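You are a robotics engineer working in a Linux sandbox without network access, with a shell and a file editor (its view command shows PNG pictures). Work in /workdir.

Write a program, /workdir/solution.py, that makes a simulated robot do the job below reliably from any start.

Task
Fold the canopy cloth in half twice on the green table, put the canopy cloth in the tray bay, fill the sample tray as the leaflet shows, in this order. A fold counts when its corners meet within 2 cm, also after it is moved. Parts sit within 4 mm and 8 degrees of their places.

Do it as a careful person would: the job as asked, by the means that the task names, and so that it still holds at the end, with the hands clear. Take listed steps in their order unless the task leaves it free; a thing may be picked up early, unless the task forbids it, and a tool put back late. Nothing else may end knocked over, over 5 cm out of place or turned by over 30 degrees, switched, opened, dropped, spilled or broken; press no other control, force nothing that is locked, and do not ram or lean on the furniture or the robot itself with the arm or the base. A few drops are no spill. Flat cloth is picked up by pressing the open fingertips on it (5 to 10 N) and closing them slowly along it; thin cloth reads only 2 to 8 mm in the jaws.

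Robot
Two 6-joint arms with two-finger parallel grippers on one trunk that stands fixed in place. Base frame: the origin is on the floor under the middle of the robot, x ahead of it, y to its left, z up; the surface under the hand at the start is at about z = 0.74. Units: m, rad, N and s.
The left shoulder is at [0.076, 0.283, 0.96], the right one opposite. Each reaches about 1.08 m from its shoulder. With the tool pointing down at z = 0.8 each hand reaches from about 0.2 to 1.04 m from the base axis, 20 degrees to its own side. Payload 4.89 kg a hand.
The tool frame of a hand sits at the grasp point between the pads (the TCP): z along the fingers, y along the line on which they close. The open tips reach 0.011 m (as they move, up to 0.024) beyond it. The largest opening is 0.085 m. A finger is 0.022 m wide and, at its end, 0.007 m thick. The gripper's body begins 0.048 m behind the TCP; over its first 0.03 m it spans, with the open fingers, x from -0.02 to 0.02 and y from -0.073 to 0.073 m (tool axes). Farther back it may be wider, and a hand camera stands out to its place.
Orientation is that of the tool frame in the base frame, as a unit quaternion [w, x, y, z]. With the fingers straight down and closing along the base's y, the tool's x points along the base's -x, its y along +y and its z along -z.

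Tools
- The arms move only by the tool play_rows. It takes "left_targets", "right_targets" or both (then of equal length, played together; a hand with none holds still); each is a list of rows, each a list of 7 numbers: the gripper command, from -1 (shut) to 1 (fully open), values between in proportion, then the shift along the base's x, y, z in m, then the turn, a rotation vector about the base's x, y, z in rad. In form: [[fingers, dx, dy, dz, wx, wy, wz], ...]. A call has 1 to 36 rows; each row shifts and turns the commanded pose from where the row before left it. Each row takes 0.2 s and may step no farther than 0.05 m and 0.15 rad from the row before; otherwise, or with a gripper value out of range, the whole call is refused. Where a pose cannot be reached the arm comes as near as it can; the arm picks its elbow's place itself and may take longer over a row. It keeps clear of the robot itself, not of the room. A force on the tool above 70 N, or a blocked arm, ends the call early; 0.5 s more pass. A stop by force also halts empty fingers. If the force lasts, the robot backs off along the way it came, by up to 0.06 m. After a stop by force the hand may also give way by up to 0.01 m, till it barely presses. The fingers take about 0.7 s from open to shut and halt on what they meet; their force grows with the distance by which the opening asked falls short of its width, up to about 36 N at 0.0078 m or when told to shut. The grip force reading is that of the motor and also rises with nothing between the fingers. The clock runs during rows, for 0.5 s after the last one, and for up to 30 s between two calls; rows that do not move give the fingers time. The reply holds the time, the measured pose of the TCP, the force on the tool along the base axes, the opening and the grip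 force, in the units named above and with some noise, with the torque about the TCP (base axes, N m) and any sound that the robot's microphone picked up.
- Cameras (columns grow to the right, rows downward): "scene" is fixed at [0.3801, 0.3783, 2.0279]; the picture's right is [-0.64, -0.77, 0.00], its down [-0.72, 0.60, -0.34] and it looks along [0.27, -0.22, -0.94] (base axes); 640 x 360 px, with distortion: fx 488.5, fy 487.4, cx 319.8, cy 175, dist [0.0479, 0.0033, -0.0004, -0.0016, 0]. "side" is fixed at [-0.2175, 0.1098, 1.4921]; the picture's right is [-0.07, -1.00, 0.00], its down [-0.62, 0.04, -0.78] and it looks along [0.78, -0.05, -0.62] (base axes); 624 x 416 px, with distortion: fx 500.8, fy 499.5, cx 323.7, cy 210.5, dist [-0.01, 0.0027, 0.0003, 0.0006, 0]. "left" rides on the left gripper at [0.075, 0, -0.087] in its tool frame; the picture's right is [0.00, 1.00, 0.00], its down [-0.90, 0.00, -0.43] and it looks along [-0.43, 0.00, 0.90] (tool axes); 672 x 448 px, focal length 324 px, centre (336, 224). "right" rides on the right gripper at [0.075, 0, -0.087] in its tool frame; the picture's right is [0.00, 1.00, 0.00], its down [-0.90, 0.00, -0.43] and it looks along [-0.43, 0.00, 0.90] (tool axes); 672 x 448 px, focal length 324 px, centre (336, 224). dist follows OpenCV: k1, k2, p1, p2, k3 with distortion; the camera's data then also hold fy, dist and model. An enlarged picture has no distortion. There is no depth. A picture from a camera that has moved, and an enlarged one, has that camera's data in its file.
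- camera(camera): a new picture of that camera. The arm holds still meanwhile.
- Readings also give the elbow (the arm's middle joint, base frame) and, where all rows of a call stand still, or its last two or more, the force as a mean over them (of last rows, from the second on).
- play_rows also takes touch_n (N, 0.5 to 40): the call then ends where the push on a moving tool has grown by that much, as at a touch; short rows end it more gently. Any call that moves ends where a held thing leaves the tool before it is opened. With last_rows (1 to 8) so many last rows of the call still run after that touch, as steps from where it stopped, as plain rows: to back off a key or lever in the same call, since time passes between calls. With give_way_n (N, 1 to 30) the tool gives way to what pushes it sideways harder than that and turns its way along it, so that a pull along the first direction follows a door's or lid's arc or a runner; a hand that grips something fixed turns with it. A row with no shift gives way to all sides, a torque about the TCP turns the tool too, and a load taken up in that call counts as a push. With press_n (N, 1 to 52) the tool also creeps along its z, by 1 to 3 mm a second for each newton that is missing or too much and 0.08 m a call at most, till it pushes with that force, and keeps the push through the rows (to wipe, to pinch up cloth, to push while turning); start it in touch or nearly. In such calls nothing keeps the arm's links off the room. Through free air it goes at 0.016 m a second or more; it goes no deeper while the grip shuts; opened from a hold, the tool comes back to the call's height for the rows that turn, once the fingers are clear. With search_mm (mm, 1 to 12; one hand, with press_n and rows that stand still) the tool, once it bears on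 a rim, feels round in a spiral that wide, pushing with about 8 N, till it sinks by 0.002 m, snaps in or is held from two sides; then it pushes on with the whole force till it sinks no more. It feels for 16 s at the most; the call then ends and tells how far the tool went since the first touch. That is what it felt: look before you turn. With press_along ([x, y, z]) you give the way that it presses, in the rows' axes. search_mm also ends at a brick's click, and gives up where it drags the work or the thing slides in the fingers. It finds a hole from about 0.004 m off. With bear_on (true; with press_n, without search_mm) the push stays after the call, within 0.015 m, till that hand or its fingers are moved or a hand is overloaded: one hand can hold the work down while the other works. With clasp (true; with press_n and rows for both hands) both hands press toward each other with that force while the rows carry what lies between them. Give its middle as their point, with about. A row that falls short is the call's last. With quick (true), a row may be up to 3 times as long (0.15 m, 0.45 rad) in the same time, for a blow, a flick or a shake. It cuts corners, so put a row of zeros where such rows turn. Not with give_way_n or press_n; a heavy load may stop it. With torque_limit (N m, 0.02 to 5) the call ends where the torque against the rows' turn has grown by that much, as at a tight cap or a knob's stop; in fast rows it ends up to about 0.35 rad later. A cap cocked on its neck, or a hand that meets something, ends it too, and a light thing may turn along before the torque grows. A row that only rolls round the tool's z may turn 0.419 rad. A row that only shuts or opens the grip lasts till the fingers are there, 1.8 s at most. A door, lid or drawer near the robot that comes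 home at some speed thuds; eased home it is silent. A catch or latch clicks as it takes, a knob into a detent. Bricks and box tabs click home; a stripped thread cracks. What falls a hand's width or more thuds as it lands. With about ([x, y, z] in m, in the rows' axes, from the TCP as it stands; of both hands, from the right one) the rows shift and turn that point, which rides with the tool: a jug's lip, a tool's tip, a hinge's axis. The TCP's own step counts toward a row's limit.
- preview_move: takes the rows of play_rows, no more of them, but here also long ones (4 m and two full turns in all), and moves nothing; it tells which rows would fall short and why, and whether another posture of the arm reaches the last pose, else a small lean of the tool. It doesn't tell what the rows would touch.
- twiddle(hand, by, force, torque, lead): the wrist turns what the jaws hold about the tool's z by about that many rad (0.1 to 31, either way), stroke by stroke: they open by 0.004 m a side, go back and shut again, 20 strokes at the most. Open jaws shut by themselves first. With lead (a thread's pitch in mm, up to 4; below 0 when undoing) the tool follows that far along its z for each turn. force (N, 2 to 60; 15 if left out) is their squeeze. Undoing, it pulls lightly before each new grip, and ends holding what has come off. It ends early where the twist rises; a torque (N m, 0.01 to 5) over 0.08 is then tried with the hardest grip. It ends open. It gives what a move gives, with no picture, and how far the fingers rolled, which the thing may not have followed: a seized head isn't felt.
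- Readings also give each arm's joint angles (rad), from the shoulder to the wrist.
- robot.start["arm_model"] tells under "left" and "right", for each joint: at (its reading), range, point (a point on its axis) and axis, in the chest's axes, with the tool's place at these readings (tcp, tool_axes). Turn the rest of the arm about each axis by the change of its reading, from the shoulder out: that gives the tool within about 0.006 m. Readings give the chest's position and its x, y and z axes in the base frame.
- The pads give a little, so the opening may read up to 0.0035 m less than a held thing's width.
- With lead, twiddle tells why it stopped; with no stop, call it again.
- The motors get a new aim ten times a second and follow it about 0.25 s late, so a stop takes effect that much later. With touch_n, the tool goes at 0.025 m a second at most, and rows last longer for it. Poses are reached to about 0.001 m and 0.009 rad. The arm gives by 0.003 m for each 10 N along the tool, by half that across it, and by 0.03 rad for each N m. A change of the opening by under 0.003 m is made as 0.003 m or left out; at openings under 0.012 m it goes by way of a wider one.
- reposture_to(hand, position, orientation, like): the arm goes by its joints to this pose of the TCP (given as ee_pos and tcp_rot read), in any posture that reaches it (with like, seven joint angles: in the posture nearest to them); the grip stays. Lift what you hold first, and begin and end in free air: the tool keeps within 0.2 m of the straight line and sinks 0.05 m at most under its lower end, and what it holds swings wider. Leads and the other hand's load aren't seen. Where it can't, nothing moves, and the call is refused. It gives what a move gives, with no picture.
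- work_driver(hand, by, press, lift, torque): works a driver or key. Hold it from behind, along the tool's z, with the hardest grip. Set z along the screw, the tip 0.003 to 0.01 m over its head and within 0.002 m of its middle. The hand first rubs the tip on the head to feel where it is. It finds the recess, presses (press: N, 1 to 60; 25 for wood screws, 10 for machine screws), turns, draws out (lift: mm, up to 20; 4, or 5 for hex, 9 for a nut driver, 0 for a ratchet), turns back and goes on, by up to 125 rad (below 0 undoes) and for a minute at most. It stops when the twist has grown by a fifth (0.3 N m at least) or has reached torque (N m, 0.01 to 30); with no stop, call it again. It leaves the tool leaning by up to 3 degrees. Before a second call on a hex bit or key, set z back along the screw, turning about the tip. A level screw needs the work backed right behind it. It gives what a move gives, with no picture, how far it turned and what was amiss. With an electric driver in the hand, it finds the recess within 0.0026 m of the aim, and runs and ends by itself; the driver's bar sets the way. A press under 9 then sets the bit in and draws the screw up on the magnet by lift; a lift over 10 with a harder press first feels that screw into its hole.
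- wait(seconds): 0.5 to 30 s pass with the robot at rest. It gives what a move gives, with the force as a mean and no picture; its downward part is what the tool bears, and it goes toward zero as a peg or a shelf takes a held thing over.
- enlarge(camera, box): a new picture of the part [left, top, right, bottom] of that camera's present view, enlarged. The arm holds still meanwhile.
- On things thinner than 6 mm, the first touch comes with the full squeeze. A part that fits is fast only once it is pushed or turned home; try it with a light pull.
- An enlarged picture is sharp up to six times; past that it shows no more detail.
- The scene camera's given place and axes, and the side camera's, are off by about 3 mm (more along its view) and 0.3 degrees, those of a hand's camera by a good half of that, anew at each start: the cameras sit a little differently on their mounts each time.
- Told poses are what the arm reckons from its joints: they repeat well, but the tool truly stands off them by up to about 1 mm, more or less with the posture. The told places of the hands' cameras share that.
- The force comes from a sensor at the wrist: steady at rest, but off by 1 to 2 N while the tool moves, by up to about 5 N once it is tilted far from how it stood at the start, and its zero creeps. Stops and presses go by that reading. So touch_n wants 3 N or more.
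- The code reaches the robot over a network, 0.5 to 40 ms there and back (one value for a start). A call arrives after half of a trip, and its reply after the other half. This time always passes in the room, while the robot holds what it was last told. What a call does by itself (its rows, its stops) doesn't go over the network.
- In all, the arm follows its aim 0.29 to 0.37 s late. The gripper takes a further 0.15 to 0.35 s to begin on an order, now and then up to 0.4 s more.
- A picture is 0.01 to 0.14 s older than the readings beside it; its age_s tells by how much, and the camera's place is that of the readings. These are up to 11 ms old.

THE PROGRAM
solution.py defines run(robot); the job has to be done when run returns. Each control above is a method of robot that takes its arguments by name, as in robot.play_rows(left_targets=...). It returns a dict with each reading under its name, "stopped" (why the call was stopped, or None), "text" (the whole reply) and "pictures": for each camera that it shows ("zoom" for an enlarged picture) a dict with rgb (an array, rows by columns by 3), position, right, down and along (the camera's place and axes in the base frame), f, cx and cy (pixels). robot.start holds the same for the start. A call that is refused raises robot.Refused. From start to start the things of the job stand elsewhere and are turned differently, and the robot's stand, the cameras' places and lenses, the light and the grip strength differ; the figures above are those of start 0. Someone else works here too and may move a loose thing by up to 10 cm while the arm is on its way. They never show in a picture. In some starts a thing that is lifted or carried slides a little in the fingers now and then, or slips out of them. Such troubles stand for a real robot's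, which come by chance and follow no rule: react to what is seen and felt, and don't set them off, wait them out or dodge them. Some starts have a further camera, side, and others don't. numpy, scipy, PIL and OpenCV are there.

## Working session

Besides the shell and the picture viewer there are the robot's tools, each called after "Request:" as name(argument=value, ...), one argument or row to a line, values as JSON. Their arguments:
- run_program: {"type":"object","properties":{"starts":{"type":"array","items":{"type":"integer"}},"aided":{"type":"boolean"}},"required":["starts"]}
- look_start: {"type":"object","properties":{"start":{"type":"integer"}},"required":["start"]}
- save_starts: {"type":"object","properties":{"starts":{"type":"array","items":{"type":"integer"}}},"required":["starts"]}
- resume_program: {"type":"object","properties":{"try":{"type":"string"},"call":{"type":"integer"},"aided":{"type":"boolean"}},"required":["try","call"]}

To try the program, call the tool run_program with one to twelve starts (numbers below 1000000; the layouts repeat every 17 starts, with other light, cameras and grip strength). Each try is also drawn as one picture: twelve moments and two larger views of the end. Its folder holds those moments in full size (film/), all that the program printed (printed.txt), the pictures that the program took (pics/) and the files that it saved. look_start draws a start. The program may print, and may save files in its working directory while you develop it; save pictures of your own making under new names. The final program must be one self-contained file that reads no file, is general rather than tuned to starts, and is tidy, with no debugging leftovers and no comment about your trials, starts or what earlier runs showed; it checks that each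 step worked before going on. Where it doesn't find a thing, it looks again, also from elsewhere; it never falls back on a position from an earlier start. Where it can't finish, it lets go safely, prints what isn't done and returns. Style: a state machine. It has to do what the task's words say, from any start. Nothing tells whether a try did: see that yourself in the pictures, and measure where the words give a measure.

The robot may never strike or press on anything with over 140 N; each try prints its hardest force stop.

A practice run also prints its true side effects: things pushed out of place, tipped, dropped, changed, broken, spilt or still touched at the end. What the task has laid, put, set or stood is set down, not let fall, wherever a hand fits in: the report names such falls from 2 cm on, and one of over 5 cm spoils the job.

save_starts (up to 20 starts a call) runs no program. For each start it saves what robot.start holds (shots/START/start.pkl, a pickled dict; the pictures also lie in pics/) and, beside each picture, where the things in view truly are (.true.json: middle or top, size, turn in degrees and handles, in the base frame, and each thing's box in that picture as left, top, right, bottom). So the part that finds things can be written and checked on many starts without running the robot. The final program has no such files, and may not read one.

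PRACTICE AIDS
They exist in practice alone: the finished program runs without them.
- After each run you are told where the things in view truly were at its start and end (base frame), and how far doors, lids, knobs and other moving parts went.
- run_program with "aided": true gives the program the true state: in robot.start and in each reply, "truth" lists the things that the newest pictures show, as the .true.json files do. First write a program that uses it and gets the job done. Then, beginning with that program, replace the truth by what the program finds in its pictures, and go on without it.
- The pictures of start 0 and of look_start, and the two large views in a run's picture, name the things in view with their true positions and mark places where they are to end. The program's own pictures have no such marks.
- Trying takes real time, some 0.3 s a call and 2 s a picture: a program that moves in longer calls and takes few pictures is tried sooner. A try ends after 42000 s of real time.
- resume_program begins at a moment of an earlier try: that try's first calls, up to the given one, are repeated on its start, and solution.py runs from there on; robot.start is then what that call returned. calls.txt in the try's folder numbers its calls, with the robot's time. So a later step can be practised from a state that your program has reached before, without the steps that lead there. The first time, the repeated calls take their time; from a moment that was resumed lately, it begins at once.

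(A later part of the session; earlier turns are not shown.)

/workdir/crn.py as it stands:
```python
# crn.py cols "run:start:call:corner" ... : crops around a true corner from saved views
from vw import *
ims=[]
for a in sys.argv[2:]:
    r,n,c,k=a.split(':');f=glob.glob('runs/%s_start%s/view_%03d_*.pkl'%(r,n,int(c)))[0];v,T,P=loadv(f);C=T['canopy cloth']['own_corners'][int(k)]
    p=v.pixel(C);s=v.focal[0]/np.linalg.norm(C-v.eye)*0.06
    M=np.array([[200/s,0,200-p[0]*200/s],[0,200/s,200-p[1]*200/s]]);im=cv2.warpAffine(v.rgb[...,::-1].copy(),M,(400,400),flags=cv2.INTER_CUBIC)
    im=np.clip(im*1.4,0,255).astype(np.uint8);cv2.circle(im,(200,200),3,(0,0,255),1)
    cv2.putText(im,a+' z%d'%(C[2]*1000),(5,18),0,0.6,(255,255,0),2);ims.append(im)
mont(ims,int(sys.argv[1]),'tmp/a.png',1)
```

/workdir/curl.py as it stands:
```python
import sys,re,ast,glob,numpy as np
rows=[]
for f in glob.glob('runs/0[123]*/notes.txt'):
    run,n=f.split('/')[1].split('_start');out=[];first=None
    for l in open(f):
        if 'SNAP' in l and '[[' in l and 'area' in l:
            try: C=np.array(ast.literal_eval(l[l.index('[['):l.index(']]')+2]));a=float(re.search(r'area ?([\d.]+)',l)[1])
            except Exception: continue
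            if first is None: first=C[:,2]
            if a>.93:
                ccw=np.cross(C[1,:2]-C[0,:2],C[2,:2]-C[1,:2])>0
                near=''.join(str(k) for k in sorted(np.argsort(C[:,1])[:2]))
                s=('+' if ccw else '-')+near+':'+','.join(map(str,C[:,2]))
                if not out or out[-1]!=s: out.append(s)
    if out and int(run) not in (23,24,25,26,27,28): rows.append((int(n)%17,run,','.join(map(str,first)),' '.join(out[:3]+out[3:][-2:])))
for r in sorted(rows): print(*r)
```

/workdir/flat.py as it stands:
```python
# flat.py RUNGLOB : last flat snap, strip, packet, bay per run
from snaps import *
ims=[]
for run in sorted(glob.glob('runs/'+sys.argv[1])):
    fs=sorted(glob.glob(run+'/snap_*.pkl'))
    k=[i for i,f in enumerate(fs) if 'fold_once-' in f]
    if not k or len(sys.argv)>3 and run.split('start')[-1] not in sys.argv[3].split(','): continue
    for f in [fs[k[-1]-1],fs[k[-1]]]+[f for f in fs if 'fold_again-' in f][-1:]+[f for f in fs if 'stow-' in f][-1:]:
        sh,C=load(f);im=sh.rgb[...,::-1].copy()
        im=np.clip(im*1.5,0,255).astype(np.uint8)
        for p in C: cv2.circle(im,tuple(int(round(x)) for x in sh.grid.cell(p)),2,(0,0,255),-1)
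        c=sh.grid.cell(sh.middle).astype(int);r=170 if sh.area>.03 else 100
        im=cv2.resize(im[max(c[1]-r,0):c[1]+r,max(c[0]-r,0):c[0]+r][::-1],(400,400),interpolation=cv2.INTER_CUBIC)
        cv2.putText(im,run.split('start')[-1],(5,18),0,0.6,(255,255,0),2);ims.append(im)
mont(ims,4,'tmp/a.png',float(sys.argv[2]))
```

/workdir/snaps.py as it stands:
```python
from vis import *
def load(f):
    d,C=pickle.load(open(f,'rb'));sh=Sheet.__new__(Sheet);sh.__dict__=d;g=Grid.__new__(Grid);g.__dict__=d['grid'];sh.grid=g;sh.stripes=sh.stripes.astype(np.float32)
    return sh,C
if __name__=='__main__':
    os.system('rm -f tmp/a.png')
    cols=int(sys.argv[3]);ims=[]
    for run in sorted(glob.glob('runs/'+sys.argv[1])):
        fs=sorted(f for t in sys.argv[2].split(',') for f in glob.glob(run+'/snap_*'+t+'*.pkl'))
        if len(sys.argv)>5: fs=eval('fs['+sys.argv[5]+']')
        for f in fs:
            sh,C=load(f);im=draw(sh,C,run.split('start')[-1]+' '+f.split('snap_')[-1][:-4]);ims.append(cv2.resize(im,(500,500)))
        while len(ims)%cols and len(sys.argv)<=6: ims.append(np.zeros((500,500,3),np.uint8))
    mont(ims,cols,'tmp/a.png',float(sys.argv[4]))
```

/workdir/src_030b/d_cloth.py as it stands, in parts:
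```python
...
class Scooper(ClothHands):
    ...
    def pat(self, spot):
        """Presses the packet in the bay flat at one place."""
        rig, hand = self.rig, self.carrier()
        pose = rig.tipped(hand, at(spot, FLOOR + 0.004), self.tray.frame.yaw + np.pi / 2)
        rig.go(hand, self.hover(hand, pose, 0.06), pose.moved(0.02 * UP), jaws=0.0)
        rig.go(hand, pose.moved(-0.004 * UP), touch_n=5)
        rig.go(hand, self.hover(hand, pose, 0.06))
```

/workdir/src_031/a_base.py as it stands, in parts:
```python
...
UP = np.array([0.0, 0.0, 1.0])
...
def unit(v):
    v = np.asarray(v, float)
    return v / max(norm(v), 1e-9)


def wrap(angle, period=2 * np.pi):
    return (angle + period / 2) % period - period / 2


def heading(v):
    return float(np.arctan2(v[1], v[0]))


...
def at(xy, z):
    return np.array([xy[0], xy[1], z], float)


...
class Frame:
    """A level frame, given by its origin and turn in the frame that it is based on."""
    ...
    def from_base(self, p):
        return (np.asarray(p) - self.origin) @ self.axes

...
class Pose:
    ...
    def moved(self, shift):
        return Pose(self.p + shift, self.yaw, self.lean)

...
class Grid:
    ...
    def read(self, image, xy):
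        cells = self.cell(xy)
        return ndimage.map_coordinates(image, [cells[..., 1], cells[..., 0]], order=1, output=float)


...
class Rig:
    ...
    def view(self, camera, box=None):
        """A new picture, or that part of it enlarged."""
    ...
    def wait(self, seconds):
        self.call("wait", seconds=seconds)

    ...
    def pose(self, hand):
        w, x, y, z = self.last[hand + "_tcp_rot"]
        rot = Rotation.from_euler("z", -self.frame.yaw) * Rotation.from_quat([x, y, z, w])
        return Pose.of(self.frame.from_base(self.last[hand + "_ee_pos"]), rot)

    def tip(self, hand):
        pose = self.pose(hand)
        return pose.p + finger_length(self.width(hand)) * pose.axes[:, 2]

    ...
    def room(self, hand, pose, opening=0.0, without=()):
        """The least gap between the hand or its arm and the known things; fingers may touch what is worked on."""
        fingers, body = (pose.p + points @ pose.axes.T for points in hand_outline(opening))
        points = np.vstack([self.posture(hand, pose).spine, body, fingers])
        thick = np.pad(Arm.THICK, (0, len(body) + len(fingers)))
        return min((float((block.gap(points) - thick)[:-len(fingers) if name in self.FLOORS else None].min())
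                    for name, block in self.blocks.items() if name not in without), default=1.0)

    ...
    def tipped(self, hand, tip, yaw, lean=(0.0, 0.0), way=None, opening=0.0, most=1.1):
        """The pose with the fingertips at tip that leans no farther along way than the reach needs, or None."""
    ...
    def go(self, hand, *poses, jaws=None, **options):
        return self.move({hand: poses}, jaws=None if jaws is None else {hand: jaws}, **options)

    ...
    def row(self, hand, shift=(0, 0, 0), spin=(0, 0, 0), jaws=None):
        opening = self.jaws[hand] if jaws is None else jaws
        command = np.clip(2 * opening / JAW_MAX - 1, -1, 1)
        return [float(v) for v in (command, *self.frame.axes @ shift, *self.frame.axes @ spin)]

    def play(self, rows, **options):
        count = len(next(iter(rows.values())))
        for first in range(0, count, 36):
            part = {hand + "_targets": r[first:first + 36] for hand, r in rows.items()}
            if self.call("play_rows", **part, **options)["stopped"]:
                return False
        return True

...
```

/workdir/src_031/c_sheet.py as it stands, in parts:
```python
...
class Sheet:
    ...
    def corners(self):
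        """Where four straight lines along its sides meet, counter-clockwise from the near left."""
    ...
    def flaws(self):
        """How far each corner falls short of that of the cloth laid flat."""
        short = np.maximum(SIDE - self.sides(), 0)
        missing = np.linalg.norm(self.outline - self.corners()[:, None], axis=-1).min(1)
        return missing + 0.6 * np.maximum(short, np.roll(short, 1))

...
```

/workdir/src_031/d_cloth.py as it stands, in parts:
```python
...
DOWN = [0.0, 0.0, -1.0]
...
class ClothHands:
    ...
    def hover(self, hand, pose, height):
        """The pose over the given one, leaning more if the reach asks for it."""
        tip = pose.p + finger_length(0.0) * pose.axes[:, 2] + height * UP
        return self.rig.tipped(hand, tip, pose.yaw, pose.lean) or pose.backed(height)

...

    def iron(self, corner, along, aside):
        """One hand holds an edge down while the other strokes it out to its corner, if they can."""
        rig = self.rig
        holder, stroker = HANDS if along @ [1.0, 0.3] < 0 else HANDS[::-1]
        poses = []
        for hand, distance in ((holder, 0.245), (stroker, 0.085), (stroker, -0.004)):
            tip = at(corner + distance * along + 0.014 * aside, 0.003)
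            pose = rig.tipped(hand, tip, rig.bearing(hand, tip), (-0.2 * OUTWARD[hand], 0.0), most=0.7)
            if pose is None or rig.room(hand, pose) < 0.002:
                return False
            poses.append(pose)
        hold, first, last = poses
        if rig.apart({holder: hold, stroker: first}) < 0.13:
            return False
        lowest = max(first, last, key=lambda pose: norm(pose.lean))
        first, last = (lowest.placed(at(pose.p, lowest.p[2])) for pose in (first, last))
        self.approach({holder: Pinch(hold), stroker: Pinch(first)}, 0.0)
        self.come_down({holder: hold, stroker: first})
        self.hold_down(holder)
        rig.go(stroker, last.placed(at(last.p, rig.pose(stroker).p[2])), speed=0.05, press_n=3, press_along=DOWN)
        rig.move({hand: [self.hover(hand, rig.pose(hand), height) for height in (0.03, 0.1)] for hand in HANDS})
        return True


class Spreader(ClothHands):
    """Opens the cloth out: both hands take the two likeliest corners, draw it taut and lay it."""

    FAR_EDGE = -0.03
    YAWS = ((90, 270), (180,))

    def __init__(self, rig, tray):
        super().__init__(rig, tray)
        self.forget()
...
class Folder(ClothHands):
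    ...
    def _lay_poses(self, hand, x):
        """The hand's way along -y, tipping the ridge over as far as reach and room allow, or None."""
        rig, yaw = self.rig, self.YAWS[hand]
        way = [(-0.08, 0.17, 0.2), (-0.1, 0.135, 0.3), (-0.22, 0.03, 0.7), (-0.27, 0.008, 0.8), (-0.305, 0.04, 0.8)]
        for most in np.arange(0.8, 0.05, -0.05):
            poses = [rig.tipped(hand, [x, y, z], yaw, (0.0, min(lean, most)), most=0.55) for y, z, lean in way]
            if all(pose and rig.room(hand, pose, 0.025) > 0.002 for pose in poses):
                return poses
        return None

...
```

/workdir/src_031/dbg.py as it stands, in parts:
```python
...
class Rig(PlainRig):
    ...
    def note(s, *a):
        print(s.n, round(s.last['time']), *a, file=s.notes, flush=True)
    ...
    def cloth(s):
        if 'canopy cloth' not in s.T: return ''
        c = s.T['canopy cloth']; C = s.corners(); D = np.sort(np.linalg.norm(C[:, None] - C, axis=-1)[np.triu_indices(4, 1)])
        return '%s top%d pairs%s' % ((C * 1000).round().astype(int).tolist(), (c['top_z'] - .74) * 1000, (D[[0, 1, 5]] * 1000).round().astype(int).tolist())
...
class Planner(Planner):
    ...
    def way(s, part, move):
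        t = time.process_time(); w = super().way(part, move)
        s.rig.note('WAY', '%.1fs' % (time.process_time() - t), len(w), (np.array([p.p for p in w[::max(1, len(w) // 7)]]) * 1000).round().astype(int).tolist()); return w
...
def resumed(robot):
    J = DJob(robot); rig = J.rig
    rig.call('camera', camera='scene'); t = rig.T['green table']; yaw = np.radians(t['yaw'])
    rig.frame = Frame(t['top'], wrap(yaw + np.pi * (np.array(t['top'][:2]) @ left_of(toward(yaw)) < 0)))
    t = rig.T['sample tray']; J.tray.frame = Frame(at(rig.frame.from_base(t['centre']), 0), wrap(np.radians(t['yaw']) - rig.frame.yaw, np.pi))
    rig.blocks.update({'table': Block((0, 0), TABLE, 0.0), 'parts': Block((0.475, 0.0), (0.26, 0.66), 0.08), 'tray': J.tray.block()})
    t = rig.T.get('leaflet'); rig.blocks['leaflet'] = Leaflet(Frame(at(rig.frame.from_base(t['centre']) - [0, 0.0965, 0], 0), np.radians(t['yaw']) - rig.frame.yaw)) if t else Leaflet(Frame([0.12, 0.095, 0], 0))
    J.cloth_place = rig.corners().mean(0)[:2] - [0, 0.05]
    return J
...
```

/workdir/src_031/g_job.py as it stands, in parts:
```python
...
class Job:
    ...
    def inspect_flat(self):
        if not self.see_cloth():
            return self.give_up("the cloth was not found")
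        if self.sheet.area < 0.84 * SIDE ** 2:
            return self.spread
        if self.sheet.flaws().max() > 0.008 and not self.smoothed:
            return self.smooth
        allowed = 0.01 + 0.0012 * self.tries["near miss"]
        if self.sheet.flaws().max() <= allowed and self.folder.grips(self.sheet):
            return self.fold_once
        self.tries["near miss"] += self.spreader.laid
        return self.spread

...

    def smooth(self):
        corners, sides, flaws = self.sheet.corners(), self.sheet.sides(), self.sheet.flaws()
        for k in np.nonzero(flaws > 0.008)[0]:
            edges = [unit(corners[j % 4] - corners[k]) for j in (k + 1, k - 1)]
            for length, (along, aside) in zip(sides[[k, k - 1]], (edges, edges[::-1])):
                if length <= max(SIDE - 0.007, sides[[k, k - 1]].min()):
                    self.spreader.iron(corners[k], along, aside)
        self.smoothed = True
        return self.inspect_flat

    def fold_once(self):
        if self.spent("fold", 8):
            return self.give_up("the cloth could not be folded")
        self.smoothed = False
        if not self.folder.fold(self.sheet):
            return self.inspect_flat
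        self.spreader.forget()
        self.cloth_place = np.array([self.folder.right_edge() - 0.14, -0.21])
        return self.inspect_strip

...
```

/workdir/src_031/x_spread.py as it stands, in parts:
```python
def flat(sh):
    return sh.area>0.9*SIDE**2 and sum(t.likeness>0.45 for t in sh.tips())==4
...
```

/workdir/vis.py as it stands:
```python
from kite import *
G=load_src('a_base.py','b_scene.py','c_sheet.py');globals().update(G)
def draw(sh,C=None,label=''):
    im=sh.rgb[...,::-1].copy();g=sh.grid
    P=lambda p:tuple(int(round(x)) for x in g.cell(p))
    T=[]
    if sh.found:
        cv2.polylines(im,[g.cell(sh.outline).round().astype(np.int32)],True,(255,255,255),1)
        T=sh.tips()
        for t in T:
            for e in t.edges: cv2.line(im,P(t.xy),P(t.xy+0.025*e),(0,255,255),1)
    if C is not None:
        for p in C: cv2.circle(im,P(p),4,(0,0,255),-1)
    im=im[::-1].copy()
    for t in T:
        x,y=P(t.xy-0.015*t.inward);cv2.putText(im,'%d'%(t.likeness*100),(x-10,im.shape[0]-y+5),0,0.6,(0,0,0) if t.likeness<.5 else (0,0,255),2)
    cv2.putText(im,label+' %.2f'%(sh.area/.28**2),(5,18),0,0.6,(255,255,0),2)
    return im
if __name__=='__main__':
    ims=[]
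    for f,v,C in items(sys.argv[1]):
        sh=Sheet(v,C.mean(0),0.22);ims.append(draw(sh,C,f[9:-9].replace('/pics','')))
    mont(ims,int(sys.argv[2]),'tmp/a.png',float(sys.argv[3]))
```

View /workdir/tmp/a.png

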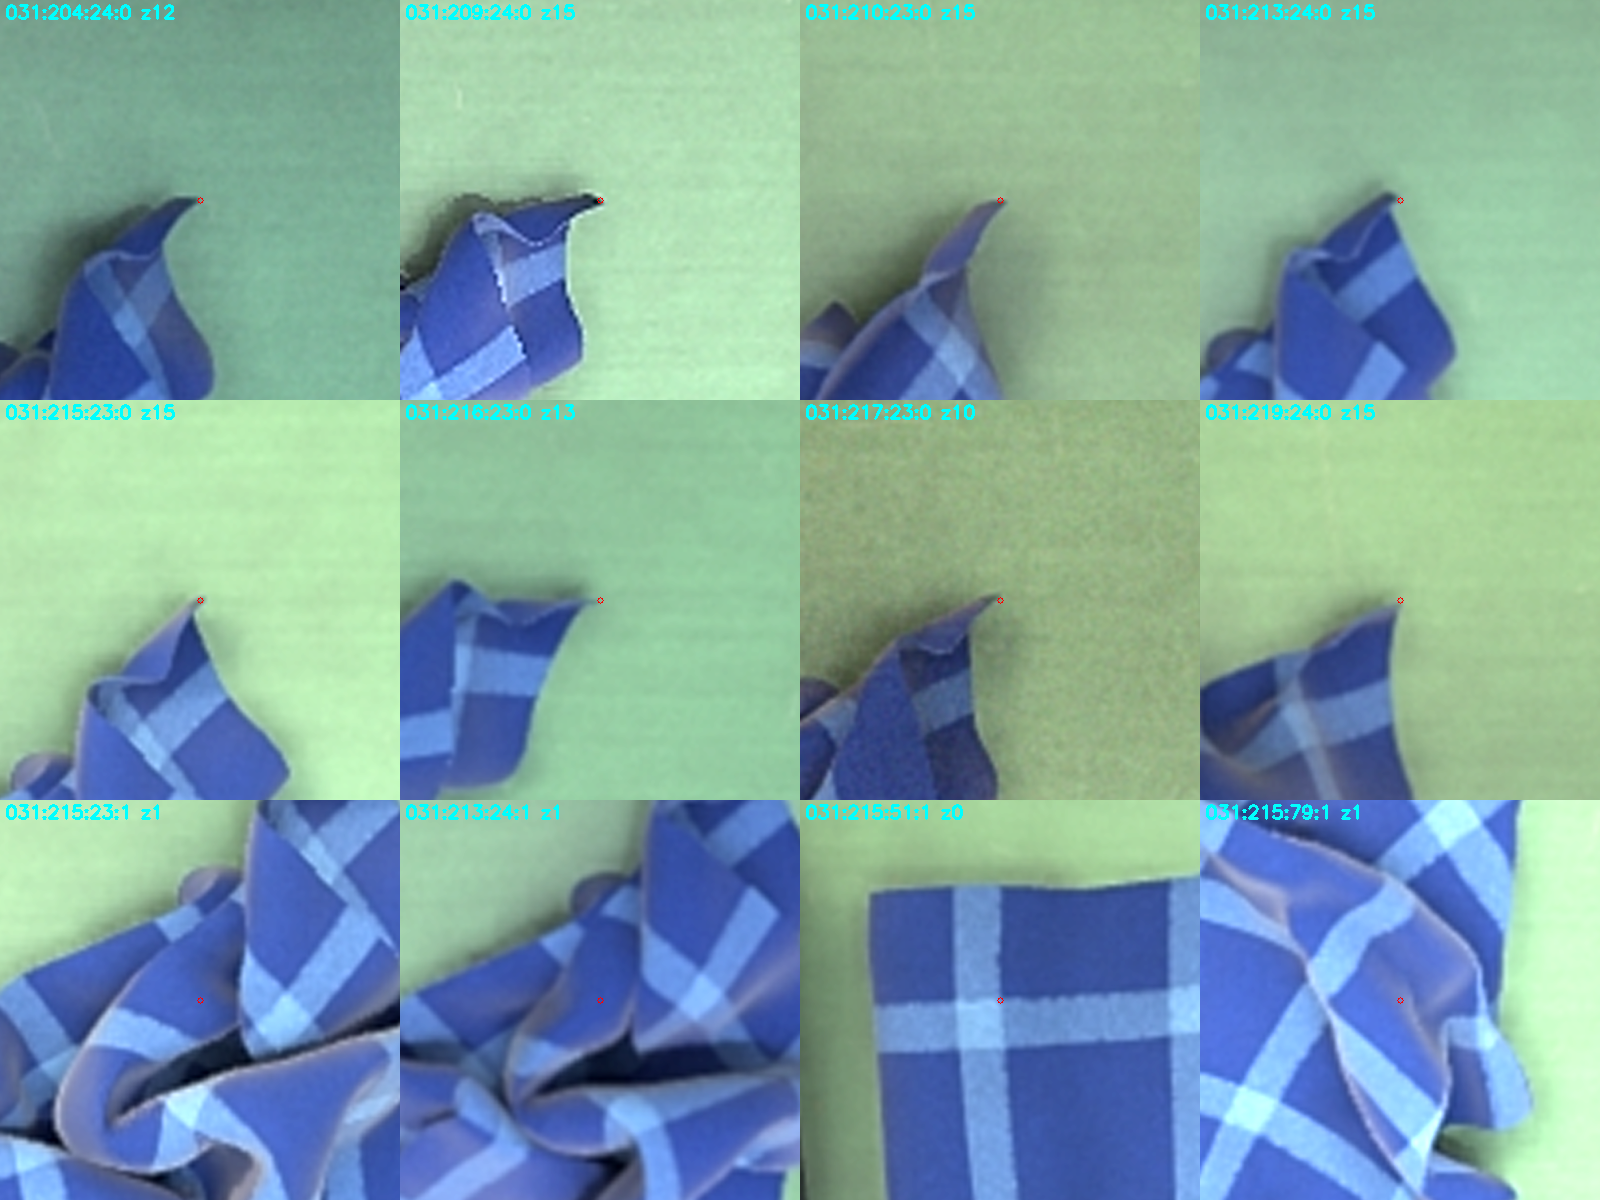

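```bash
cd /workdir
cat > src/x_exp.py <<'EOF'
def run(robot):
    J = resumed(robot); rig = J.rig; H = J.spreader; hand = 'left'
    def look(tag):
        rig.view(hand); rig.note('EXP', tag, rig.cloth()); print(tag, (rig.corners() * 1000).round(1)[K].tolist(), round(rig.last['time']))
    K = 1
    rig.view(hand); C = rig.corners(); print((C * 1000).round())
    inward = unit(unit(C[0, :2] - C[1, :2]) + unit(C[2, :2] - C[1, :2]))
    yaw = heading(inward)
    def P(xy, z): return rig.tipped(hand, at(xy, z), yaw)
    rig.go(hand, P(C[K, :2] + 0.03 * inward, 0.1), jaws=0.0); look('before')
    for force, secs in ((5, 0), (15, 8), (40, 25)):
        c = rig.corners()[K, :2]
        rig.go(hand, P(c + 0.025 * inward, 0.03), P(c + 0.025 * inward, 0.006))
        rig.go(hand, P(c + 0.012 * inward, 0.005), P(c - 0.003 * inward, 0.003), speed=0.02)
        look('over')
        rig.play({hand: [rig.row(hand)] * 8}, press_n=force, press_along=DOWN, bear_on=True)
        if secs: rig.wait(secs)
        look('pressed %d' % force)
        rig.go(hand, rig.pose(hand).moved(0.06 * UP), speed=0.08); look('lifted')
        rig.wait(5); look('5 s later')
EOF
./build.sh a_base.py b_scene.py c_sheet.py d_cloth.py e_parts.py f_fill.py g_job.py dbg.py x_exp.py; sed -n 125,133p runs/031_start215/calls.txt | cut -c1-150
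```

```text
125 271.8 s play_rows
126 273.4 s play_rows
127 277.5 s play_rows
128 280.6 s play_rows
129 280.6 s enlarge
130 284.8 s play_rows
131 286.4 s play_rows
132 288.0 s play_rows
133 289.5 s play_rows
```

Request:
resume_program(
  try="031_start215",
  call=129,
  aided=true,
)

```text
start 215: the program crashed; ended at 281 s after 1 calls; force stops 0; side effects: none; picture: runs/032_start215/film.png
truly, at the start (base frame, m): canopy cloth middle [0.814, 0.281, 0.756], its own corners [[0.703, 0.323, 0.755], [0.779, 0.283, 0.741], [0.927, 0.242, 0.741], [0.862, 0.366, 0.741]], 29% lying open; green table top [0.94, 0.16, 0.74], turned -90.0 degrees; tray bay top [0.914, -0.065, 0.745], turned -90.0 degrees; red sample handle middle [0.827, -0.284, 0.779], turned -22.0 degrees; black sample handle middle [0.846, -0.395, 0.779], turned -105.0 degrees; blue sample handle middle [1.041, -0.317, 0.779], turned 147.0 degrees; yellow sample handle middle [0.737, -0.295, 0.779], turned 110.0 degrees; black sample runner middle [0.651, -0.222, 0.762], turned -122.0 degrees; white sample runner middle [0.69, -0.395, 0.762], turned -133.0 degrees; brown sample knob middle [0.743, -0.212, 0.759], turned 147.0 degrees; pink sample knob middle [0.763, -0.362, 0.759], turned 59.0 degrees; brown sample ferrule middle [1.084, -0.158, 0.767], turned 42.0 degrees; gold sample ferrule middle [0.89, -0.323, 0.767], turned 150.0 degrees; silver sample finial middle [0.972, -0.262, 0.755], turned 139.0 degrees; teal sample finial middle [0.947, -0.322, 0.755], turned -58.0 degrees
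truly, at the end (base frame, m): canopy cloth middle [0.768, 0.24, 0.742], its own corners [[0.644, 0.386, 0.741], [0.636, 0.124, 0.752], [0.903, 0.101, 0.749], [0.913, 0.377, 0.741]], 94% lying open; green table top [0.94, 0.16, 0.74], turned -90.0 degrees; tray bay top [0.914, -0.065, 0.745], turned -90.0 degrees; red sample handle middle [0.827, -0.284, 0.779], turned -22.0 degrees; black sample handle middle [0.846, -0.395, 0.779], turned -105.0 degrees; blue sample handle middle [1.041, -0.317, 0.779], turned 147.0 degrees; yellow sample handle middle [0.737, -0.295, 0.779], turned 110.0 degrees; black sample runner middle [0.651, -0.222, 0.762], turned -122.0 degrees; white sample runner middle [0.69, -0.395, 0.762], turned -133.0 degrees; brown sample knob middle [0.743, -0.212, 0.759], turned 147.0 degrees; pink sample knob middle [0.763, -0.362, 0.759], turned 59.0 degrees; brown sample ferrule middle [1.084, -0.158, 0.767], turned 42.0 degrees; gold sample ferrule middle [0.89, -0.323, 0.767], turned 150.0 degrees; silver sample finial middle [0.972, -0.262, 0.755], turned 139.0 degrees; teal sample finial middle [0.947, -0.322, 0.755], turned -58.0 degrees
Traceback (most recent call last):
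  File "solution.py", line 2584, in run
    J = resumed(robot); rig = J.rig; H = J.spreader; hand = 'left'
  File "solution.py", line 2557, in resumed
    t = rig.T['sample tray']; J.tray.frame = Frame(at(rig.frame.from_base(t['centre']), 0), wrap(np.radians(t['yaw']) - rig.frame.yaw, np.pi))
        ~~~~~^^^^^^^^^^^^^^^
KeyError: 'sample tray'
```

```bash
cd /workdir && python3 - <<'EOF'
p='src/dbg.py'; s=open(p).read()
s=s.replace("t = rig.T['sample tray']; J.tray.frame = Frame(at(rig.frame.from_base(t['centre']), 0), wrap(np.radians(t['yaw']) - rig.frame.yaw, np.pi))","J.tray.frame = Frame([0.225, -0.118, 0], 0)")
s=s.replace("    J.cloth_place = rig.corners().mean(0)[:2] - [0, 0.05]","    if rig.corners() is None: rig.view('left')\n    J.cloth_place = rig.corners().mean(0)[:2]")
open(p,'w').write(s)
EOF
./build.sh a_base.py b_scene.py c_sheet.py d_cloth.py e_parts.py f_fill.py g_job.py dbg.py x_exp.py
```

```text
(no output)
```

Request:
resume_program(
  try="031_start215",
  call=129,
  aided=true,
)

```text
start 215: the program ran to its end; ended at 358 s after 33 calls; force stops 0; side effects: none; picture: runs/033_start215/film.png
truly, at the start (base frame, m): canopy cloth middle [0.814, 0.281, 0.756], its own corners [[0.703, 0.323, 0.755], [0.779, 0.283, 0.741], [0.927, 0.242, 0.741], [0.862, 0.366, 0.741]], 29% lying open; green table top [0.94, 0.16, 0.74], turned -90.0 degrees; tray bay top [0.914, -0.065, 0.745], turned -90.0 degrees; red sample handle middle [0.827, -0.284, 0.779], turned -22.0 degrees; black sample handle middle [0.846, -0.395, 0.779], turned -105.0 degrees; blue sample handle middle [1.041, -0.317, 0.779], turned 147.0 degrees; yellow sample handle middle [0.737, -0.295, 0.779], turned 110.0 degrees; black sample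 runner middle [0.651, -0.222, 0.762], turned -122.0 degrees; white sample runner middle [0.69, -0.395, 0.762], turned -133.0 degrees; brown sample knob middle [0.743, -0.212, 0.759], turned 147.0 degrees; pink sample knob middle [0.763, -0.362, 0.759], turned 59.0 degrees; brown sample ferrule middle [1.084, -0.158, 0.767], turned 42.0 degrees; gold sample ferrule middle [0.89, -0.323, 0.767], turned 150.0 degrees; silver sample finial middle [0.972, -0.262, 0.755], turned 139.0 degrees; teal sample finial middle [0.947, -0.322, 0.755], turned -58.0 degrees
truly, at the end (base frame, m): canopy cloth middle [0.752, 0.228, 0.742], its own corners [[0.631, 0.379, 0.741], [0.608, 0.102, 0.754], [0.885, 0.088, 0.749], [0.903, 0.36, 0.741]], 95% lying open; green table top [0.94, 0.16, 0.74], turned -90.0 degrees; tray bay top [0.914, -0.065, 0.745], turned -90.0 degrees; red sample handle middle [0.827, -0.284, 0.779], turned -22.0 degrees; black sample handle middle [0.846, -0.395, 0.779], turned -105.0 degrees; blue sample handle middle [1.041, -0.317, 0.779], turned 147.0 degrees; yellow sample handle middle [0.737, -0.295, 0.779], turned 110.0 degrees; black sample runner middle [0.651, -0.222, 0.762], turned -122.0 degrees; white sample runner middle [0.69, -0.395, 0.762], turned -133.0 degrees; brown sample knob middle [0.743, -0.212, 0.759], turned 147.0 degrees; pink sample knob middle [0.763, -0.362, 0.759], turned 59.0 degrees; brown sample ferrule middle [1.084, -0.158, 0.767], turned 42.0 degrees; gold sample ferrule middle [0.89, -0.323, 0.767], turned 150.0 degrees; silver sample finial middle [0.972, -0.262, 0.755], turned 139.0 degrees; teal sample finial middle [0.947, -0.322, 0.755], turned -58.0 degrees; sample tray middle [0.822, -0.065, 0.752], turned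 -90.0 degrees
[[-226. -296.    1.]
 [  36. -304.   12.]
 [  59.  -37.    9.]
 [-217.  -27.    1.]]
before [36.0, -304.0, 12.0] 284
over [46.0, -316.0, 12.0] 288
pressed 5 [46.0, -318.0, 8.0] 290
lifted [44.0, -314.0, 13.0] 292
5 s later [44.0, -314.0, 13.0] 298
over [56.0, -327.0, 12.0] 301
pressed 15 [57.0, -328.0, 7.0] 312
lifted [51.0, -323.0, 14.0] 314
5 s later [51.0, -323.0, 14.0] 320
over [63.0, -338.0, 10.0] 323
pressed 40 [63.0, -338.0, 7.0] 351
lifted [58.0, -332.0, 14.0] 353
5 s later [58.0, -332.0, 14.0] 358
```

```bash
cd /workdir && cat > src/x_exp.py <<'EOF'
def run(robot):
    J = resumed(robot); rig = J.rig; H = J.spreader; hand = 'left'
    def look(tag):
        rig.view(hand); rig.note('EXP', tag, rig.cloth()); print(tag, (rig.corners() * 1000).round(1)[K].tolist(), (rig.tip(hand) * 1000).round(), round(rig.last['time']))
    K = 1
    rig.view(hand); C = rig.corners()
    inward = unit(unit(C[0, :2] - C[1, :2]) + unit(C[2, :2] - C[1, :2]))
    yaw = heading(inward)
    def P(xy, z): return rig.tipped(hand, at(xy, z), yaw)
    rig.go(hand, P(C[K, :2], 0.1), jaws=0.0); look('before')
    for force, secs in ((5, 0), (15, 8), (40, 25)):
        c = rig.corners()[K, :2]
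        rig.go(hand, P(c + 0.002 * inward, 0.03), P(c + 0.002 * inward, 0.018))
        rig.go(hand, P(c - 0.004 * inward, 0.003), speed=0.015)
        rig.play({hand: [rig.row(hand)] * 8}, press_n=force, press_along=DOWN, bear_on=True)
        if secs: rig.wait(secs)
        look('pressed %d' % force)
        rig.go(hand, rig.pose(hand).moved(0.06 * UP), speed=0.08); look('lifted')
EOF
./build.sh a_base.py b_scene.py c_sheet.py d_cloth.py e_parts.py f_fill.py g_job.py dbg.py x_exp.py
```

```text
(no output)
```

Request:
resume_program(
  try="031_start215",
  call=129,
  aided=true,
)

```text
start 215: the program ran to its end; ended at 339 s after 24 calls; force stops 0; side effects: none; picture: runs/034_start215/film.png
truly, at the start (base frame, m): canopy cloth middle [0.814, 0.281, 0.756], its own corners [[0.703, 0.323, 0.755], [0.779, 0.283, 0.741], [0.927, 0.242, 0.741], [0.862, 0.366, 0.741]], 29% lying open; green table top [0.94, 0.16, 0.74], turned -90.0 degrees; tray bay top [0.914, -0.065, 0.745], turned -90.0 degrees; red sample handle middle [0.827, -0.284, 0.779], turned -22.0 degrees; black sample handle middle [0.846, -0.395, 0.779], turned -105.0 degrees; blue sample handle middle [1.041, -0.317, 0.779], turned 147.0 degrees; yellow sample handle middle [0.737, -0.295, 0.779], turned 110.0 degrees; black sample runner middle [0.651, -0.222, 0.762], turned -122.0 degrees; white sample runner middle [0.69, -0.395, 0.762], turned -133.0 degrees; brown sample knob middle [0.743, -0.212, 0.759], turned 147.0 degrees; pink sample knob middle [0.763, -0.362, 0.759], turned 59.0 degrees; brown sample ferrule middle [1.084, -0.158, 0.767], turned 42.0 degrees; gold sample ferrule middle [0.89, -0.323, 0.767], turned 150.0 degrees; silver sample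 finial middle [0.972, -0.262, 0.755], turned 139.0 degrees; teal sample finial middle [0.947, -0.322, 0.755], turned -58.0 degrees
truly, at the end (base frame, m): canopy cloth middle [0.768, 0.24, 0.742], its own corners [[0.644, 0.386, 0.741], [0.635, 0.124, 0.747], [0.903, 0.101, 0.749], [0.913, 0.377, 0.741]], 94% lying open; green table top [0.94, 0.16, 0.74], turned -90.0 degrees; tray bay top [0.914, -0.065, 0.745], turned -90.0 degrees; red sample handle middle [0.827, -0.284, 0.779], turned -22.0 degrees; black sample handle middle [0.846, -0.395, 0.779], turned -105.0 degrees; blue sample handle middle [1.041, -0.317, 0.779], turned 147.0 degrees; yellow sample handle middle [0.737, -0.295, 0.779], turned 110.0 degrees; black sample runner middle [0.651, -0.222, 0.762], turned -122.0 degrees; white sample runner middle [0.69, -0.395, 0.762], turned -133.0 degrees; brown sample knob middle [0.743, -0.212, 0.759], turned 147.0 degrees; pink sample knob middle [0.763, -0.362, 0.759], turned 59.0 degrees; brown sample ferrule middle [1.084, -0.158, 0.767], turned 42.0 degrees; gold sample ferrule middle [0.89, -0.323, 0.767], turned 150.0 degrees; silver sample finial middle [0.972, -0.262, 0.755], turned 139.0 degrees; teal sample finial middle [0.947, -0.322, 0.755], turned -58.0 degrees; sample tray middle [0.822, -0.065, 0.752], turned -90.0 degrees
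before [36.0, -304.0, 12.0] [  36. -305.  100.] 284
pressed 5 [37.0, -306.0, 1.0] [  39. -307.    2.] 289
lifted [36.0, -305.0, 7.0] [  38. -307.   59.] 291
pressed 15 [37.0, -306.0, 0.0] [  38. -307.    1.] 305
lifted [36.0, -305.0, 7.0] [  38. -308.   54.] 307
pressed 40 [37.0, -305.0, 0.0] [  39. -306.    1.] 338
lifted [36.0, -305.0, 7.0] [  39. -308.   44.] 339
```

```bash
cd /workdir
python3 - <<'EOF'
p='src/d_cloth.py'; s=open(p).read()
i=s.index('    def iron('); j=s.index('class Spreader(')
s=s[:i]+'''    def pat(self, hand, spots, way, floor=0.0):
        """Presses creases flat with the shut fingertips at these spots, coming down a little along way."""
        rig, bearing = self.rig, self.rig.bearing(hand, at(spots[0], 0))
        yaw = bearing + wrap(heading(way) + np.pi / 2 - bearing, np.pi)
        poses = [rig.tipped(hand, at(xy, floor), yaw, most=0.8) for xy in spots]
        poses = [pose for pose in poses if pose and rig.room(hand, pose, without=["tray"]) > 0.002]
        for k, pose in enumerate(poses):
            over = pose.moved(at(-0.012 * way, 0.022))
            rig.go(hand, rig.pose(hand).moved(0.022 * UP) if k else self.hover(hand, over, 0.05), over, jaws=0.0)
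            rig.go(hand, pose.moved(0.002 * UP), pose.moved(-0.004 * UP), touch_n=4)
        if poses:
            rig.go(hand, self.hover(hand, rig.pose(hand), 0.07))

    def pat_corner(self, hand, sheet, k, spots, floor=0.0):
        """Pats at spots that are given by their distances from a corner along its two edges."""
        corners = sheet.corners()
        edges = np.array([unit(corners[j % 4] - corners[k]) for j in (k + 1, k - 1)])
        self.pat(hand, corners[k] + np.array(spots) @ edges, -unit(edges.sum(0)), floor)


'''+s[j:]
s=s.replace('''way = [(-0.08, 0.17, 0.2), (-0.1, 0.135, 0.3), (-0.22, 0.03, 0.7), (-0.27, 0.008, 0.8), (-0.305, 0.04, 0.8)]''',
'''way = [(-0.02, 0.15, 0.2), (-0.03, 0.137, 0.2), (-0.13, 0.117, 0.4), (-0.18, 0.092, 0.55), (-0.225, 0.05, 0.7),
               (-0.27, 0.008, 0.8), (-0.305, 0.04, 0.8)]''')
open(p,'w').write(s)
p='src/g_job.py'; s=open(p).read()
i=s.index('    def smooth(self):'); j=s.index('    def fold_once(self):')
s=s[:i]+'''    def smooth(self):
        for k in range(4):
            self.spreader.pat_corner("left", self.sheet, k, [(0.045, 0.01), (0.01, 0.045), (0.02, 0.02), (0.004, 0.004)])
        self.smoothed = True
        return self.inspect_flat

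'''+s[j:]
s=s.replace("if self.sheet.flaws().max() > 0.008 and not self.smoothed:","if self.sheet.flaws().max() < 0.025 and not self.smoothed:")
open(p,'w').write(s)
EOF
cat > src/x_exp.py <<'EOF'
def run(robot):
    J = resumed(robot); rig = J.rig; J.tries['near miss'] = 20
    J.run(J.inspect_flat, stop=('bring_to_edge', 'spread'))
EOF
./build.sh a_base.py b_scene.py c_sheet.py d_cloth.py e_parts.py f_fill.py g_job.py dbg.py && python3 fake2.py 0 2 5 6 2>&1 | grep -v "apart spread"; ./build.sh a_base.py b_scene.py c_sheet.py d_cloth.py e_parts.py f_fill.py g_job.py dbg.py x_exp.py
```

```text
start 0
0.66 P2 0.66 s 0.99/3 fold_once 0.49 e 0.49 fold_again 0.25 e 0.24 stow 0.25
210 s 124 calls {'tray': [0.12, -0.31]}
start 2
0.66 P2 0.66 s 0.99/2 fold_once 0.50 e 0.49 fold_again 0.25 e 0.24 stow 0.25
218 s 125 calls {'tray': [0.12, -0.3]}
start 5
0.66 P2 0.66 s 0.99/2 fold_once 0.49 e 0.49 fold_again 0.25 e 0.24 stow 0.25
211 s 124 calls {'tray': [0.12, -0.31]}
start 6
0.66 P2 0.66 s 0.99/2 fold_once 0.49 e 0.49 fold_again 0.25 e 0.24 stow 0.25
220 s 126 calls {'tray': [0.12, -0.31]}
```

Request:
resume_program(
  try="031_start215",
  call=129,
  aided=true,
)

```text
start 215: the program ran to its end; ended at 395 s after 61 calls; force stops 0; side effects: none; picture: runs/035_start215/film.png
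truly, at the start (base frame, m): canopy cloth middle [0.814, 0.281, 0.756], its own corners [[0.703, 0.323, 0.755], [0.779, 0.283, 0.741], [0.927, 0.242, 0.741], [0.862, 0.366, 0.741]], 29% lying open; green table top [0.94, 0.16, 0.74], turned -90.0 degrees; tray bay top [0.914, -0.065, 0.745], turned -90.0 degrees; red sample handle middle [0.827, -0.284, 0.779], turned -22.0 degrees; black sample handle middle [0.846, -0.395, 0.779], turned -105.0 degrees; blue sample handle middle [1.041, -0.317, 0.779], turned 147.0 degrees; yellow sample handle middle [0.737, -0.295, 0.779], turned 110.0 degrees; black sample runner middle [0.651, -0.222, 0.762], turned -122.0 degrees; white sample runner middle [0.69, -0.395, 0.762], turned -133.0 degrees; brown sample knob middle [0.743, -0.212, 0.759], turned 147.0 degrees; pink sample knob middle [0.763, -0.362, 0.759], turned 59.0 degrees; brown sample ferrule middle [1.084, -0.158, 0.767], turned 42.0 degrees; gold sample ferrule middle [0.89, -0.323, 0.767], turned 150.0 degrees; silver sample finial middle [0.972, -0.262, 0.755], turned 139.0 degrees; teal sample finial middle [0.947, -0.322, 0.755], turned -58.0 degrees
truly, at the end (base frame, m): canopy cloth middle [0.732, 0.206, 0.744], its own corners [[0.793, 0.351, 0.745], [0.79, 0.077, 0.741], [0.789, 0.07, 0.754], [0.8, 0.344, 0.741]], 48% lying open; green table top [0.94, 0.16, 0.74], turned -90.0 degrees; tray bay top [0.914, -0.065, 0.745], turned -90.0 degrees; red sample handle middle [0.827, -0.284, 0.779], turned -22.0 degrees; black sample handle middle [0.846, -0.395, 0.779], turned -105.0 degrees; blue sample handle middle [1.041, -0.317, 0.779], turned 147.0 degrees; yellow sample handle middle [0.737, -0.295, 0.779], turned 110.0 degrees; black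 sample runner middle [0.651, -0.222, 0.762], turned -122.0 degrees; white sample runner middle [0.69, -0.395, 0.762], turned -133.0 degrees; brown sample knob middle [0.743, -0.212, 0.759], turned 147.0 degrees; pink sample knob middle [0.763, -0.362, 0.759], turned 59.0 degrees; brown sample ferrule middle [1.084, -0.158, 0.767], turned 42.0 degrees; gold sample ferrule middle [0.89, -0.323, 0.767], turned 150.0 degrees; silver sample finial middle [0.972, -0.262, 0.755], turned 139.0 degrees; teal sample finial middle [0.947, -0.322, 0.755], turned -58.0 degrees; sample tray middle [0.822, -0.065, 0.752], turned -90.0 degrees
0.97/19 i 0.99/16 fold_once 0.49 [11,15,281]
```

```bash
cd /workdir; grep -E "SNAP|CENTRE|LAY" runs/035_start215/notes.txt | sed 's/inspect_//g; s/, /,/g' | cut -c1-200; grep -c touch_n runs/035_start215/notes.txt; grep '!' runs/035_start215/notes.txt | cut -c1-150 | sort | uniq -c | sort -rn | head -5; python3 snaps.py '035*' 'inspect' 3 1
```

```text
3 282 SNAP -flat [[-226,-296,1],[36,-304,12],[59,-37,9],[-217,-27,1]] top12 pairs[262,268,385] area0.97 sides [269. 277. 284. 271.] flaws [12. 19.  9.  6.]
41 345 SNAP smooth-flat [[-229,-296,1],[40,-306,8],[61,-35,9],[-216,-21,1]] top9 pairs[269,272,390] area0.99 sides [271. 277. 285. 278.] flaws [11. 17.  7.  4.]
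41 345 LAY left [0.   0.55]
41 345 LAY right [0.   0.55]
43 349 CENTRE [0.1 1.  0. ] lean [0. 0.] [[-229,-296,1],[40,-306,8],[61,-35,9],[-216,-21,1]] top9 pairs[269,272,390]
44 349 CENTRE [0.5 8.7 0. ] lean [0. 0.] [[-229,-296,1],[40,-306,8],[61,-35,9],[-216,-21,1]] top9 pairs[269,272,390]
59 393 SNAP fold_once-strip [[-191,-147,5],[83,-150,1],[90,-151,14],[-184,-140,1]] top22 pairs[11,15,281] area0.49 sides [281. 135. 279. 139.] flaws [86. 89. 99. 88.]
18
```

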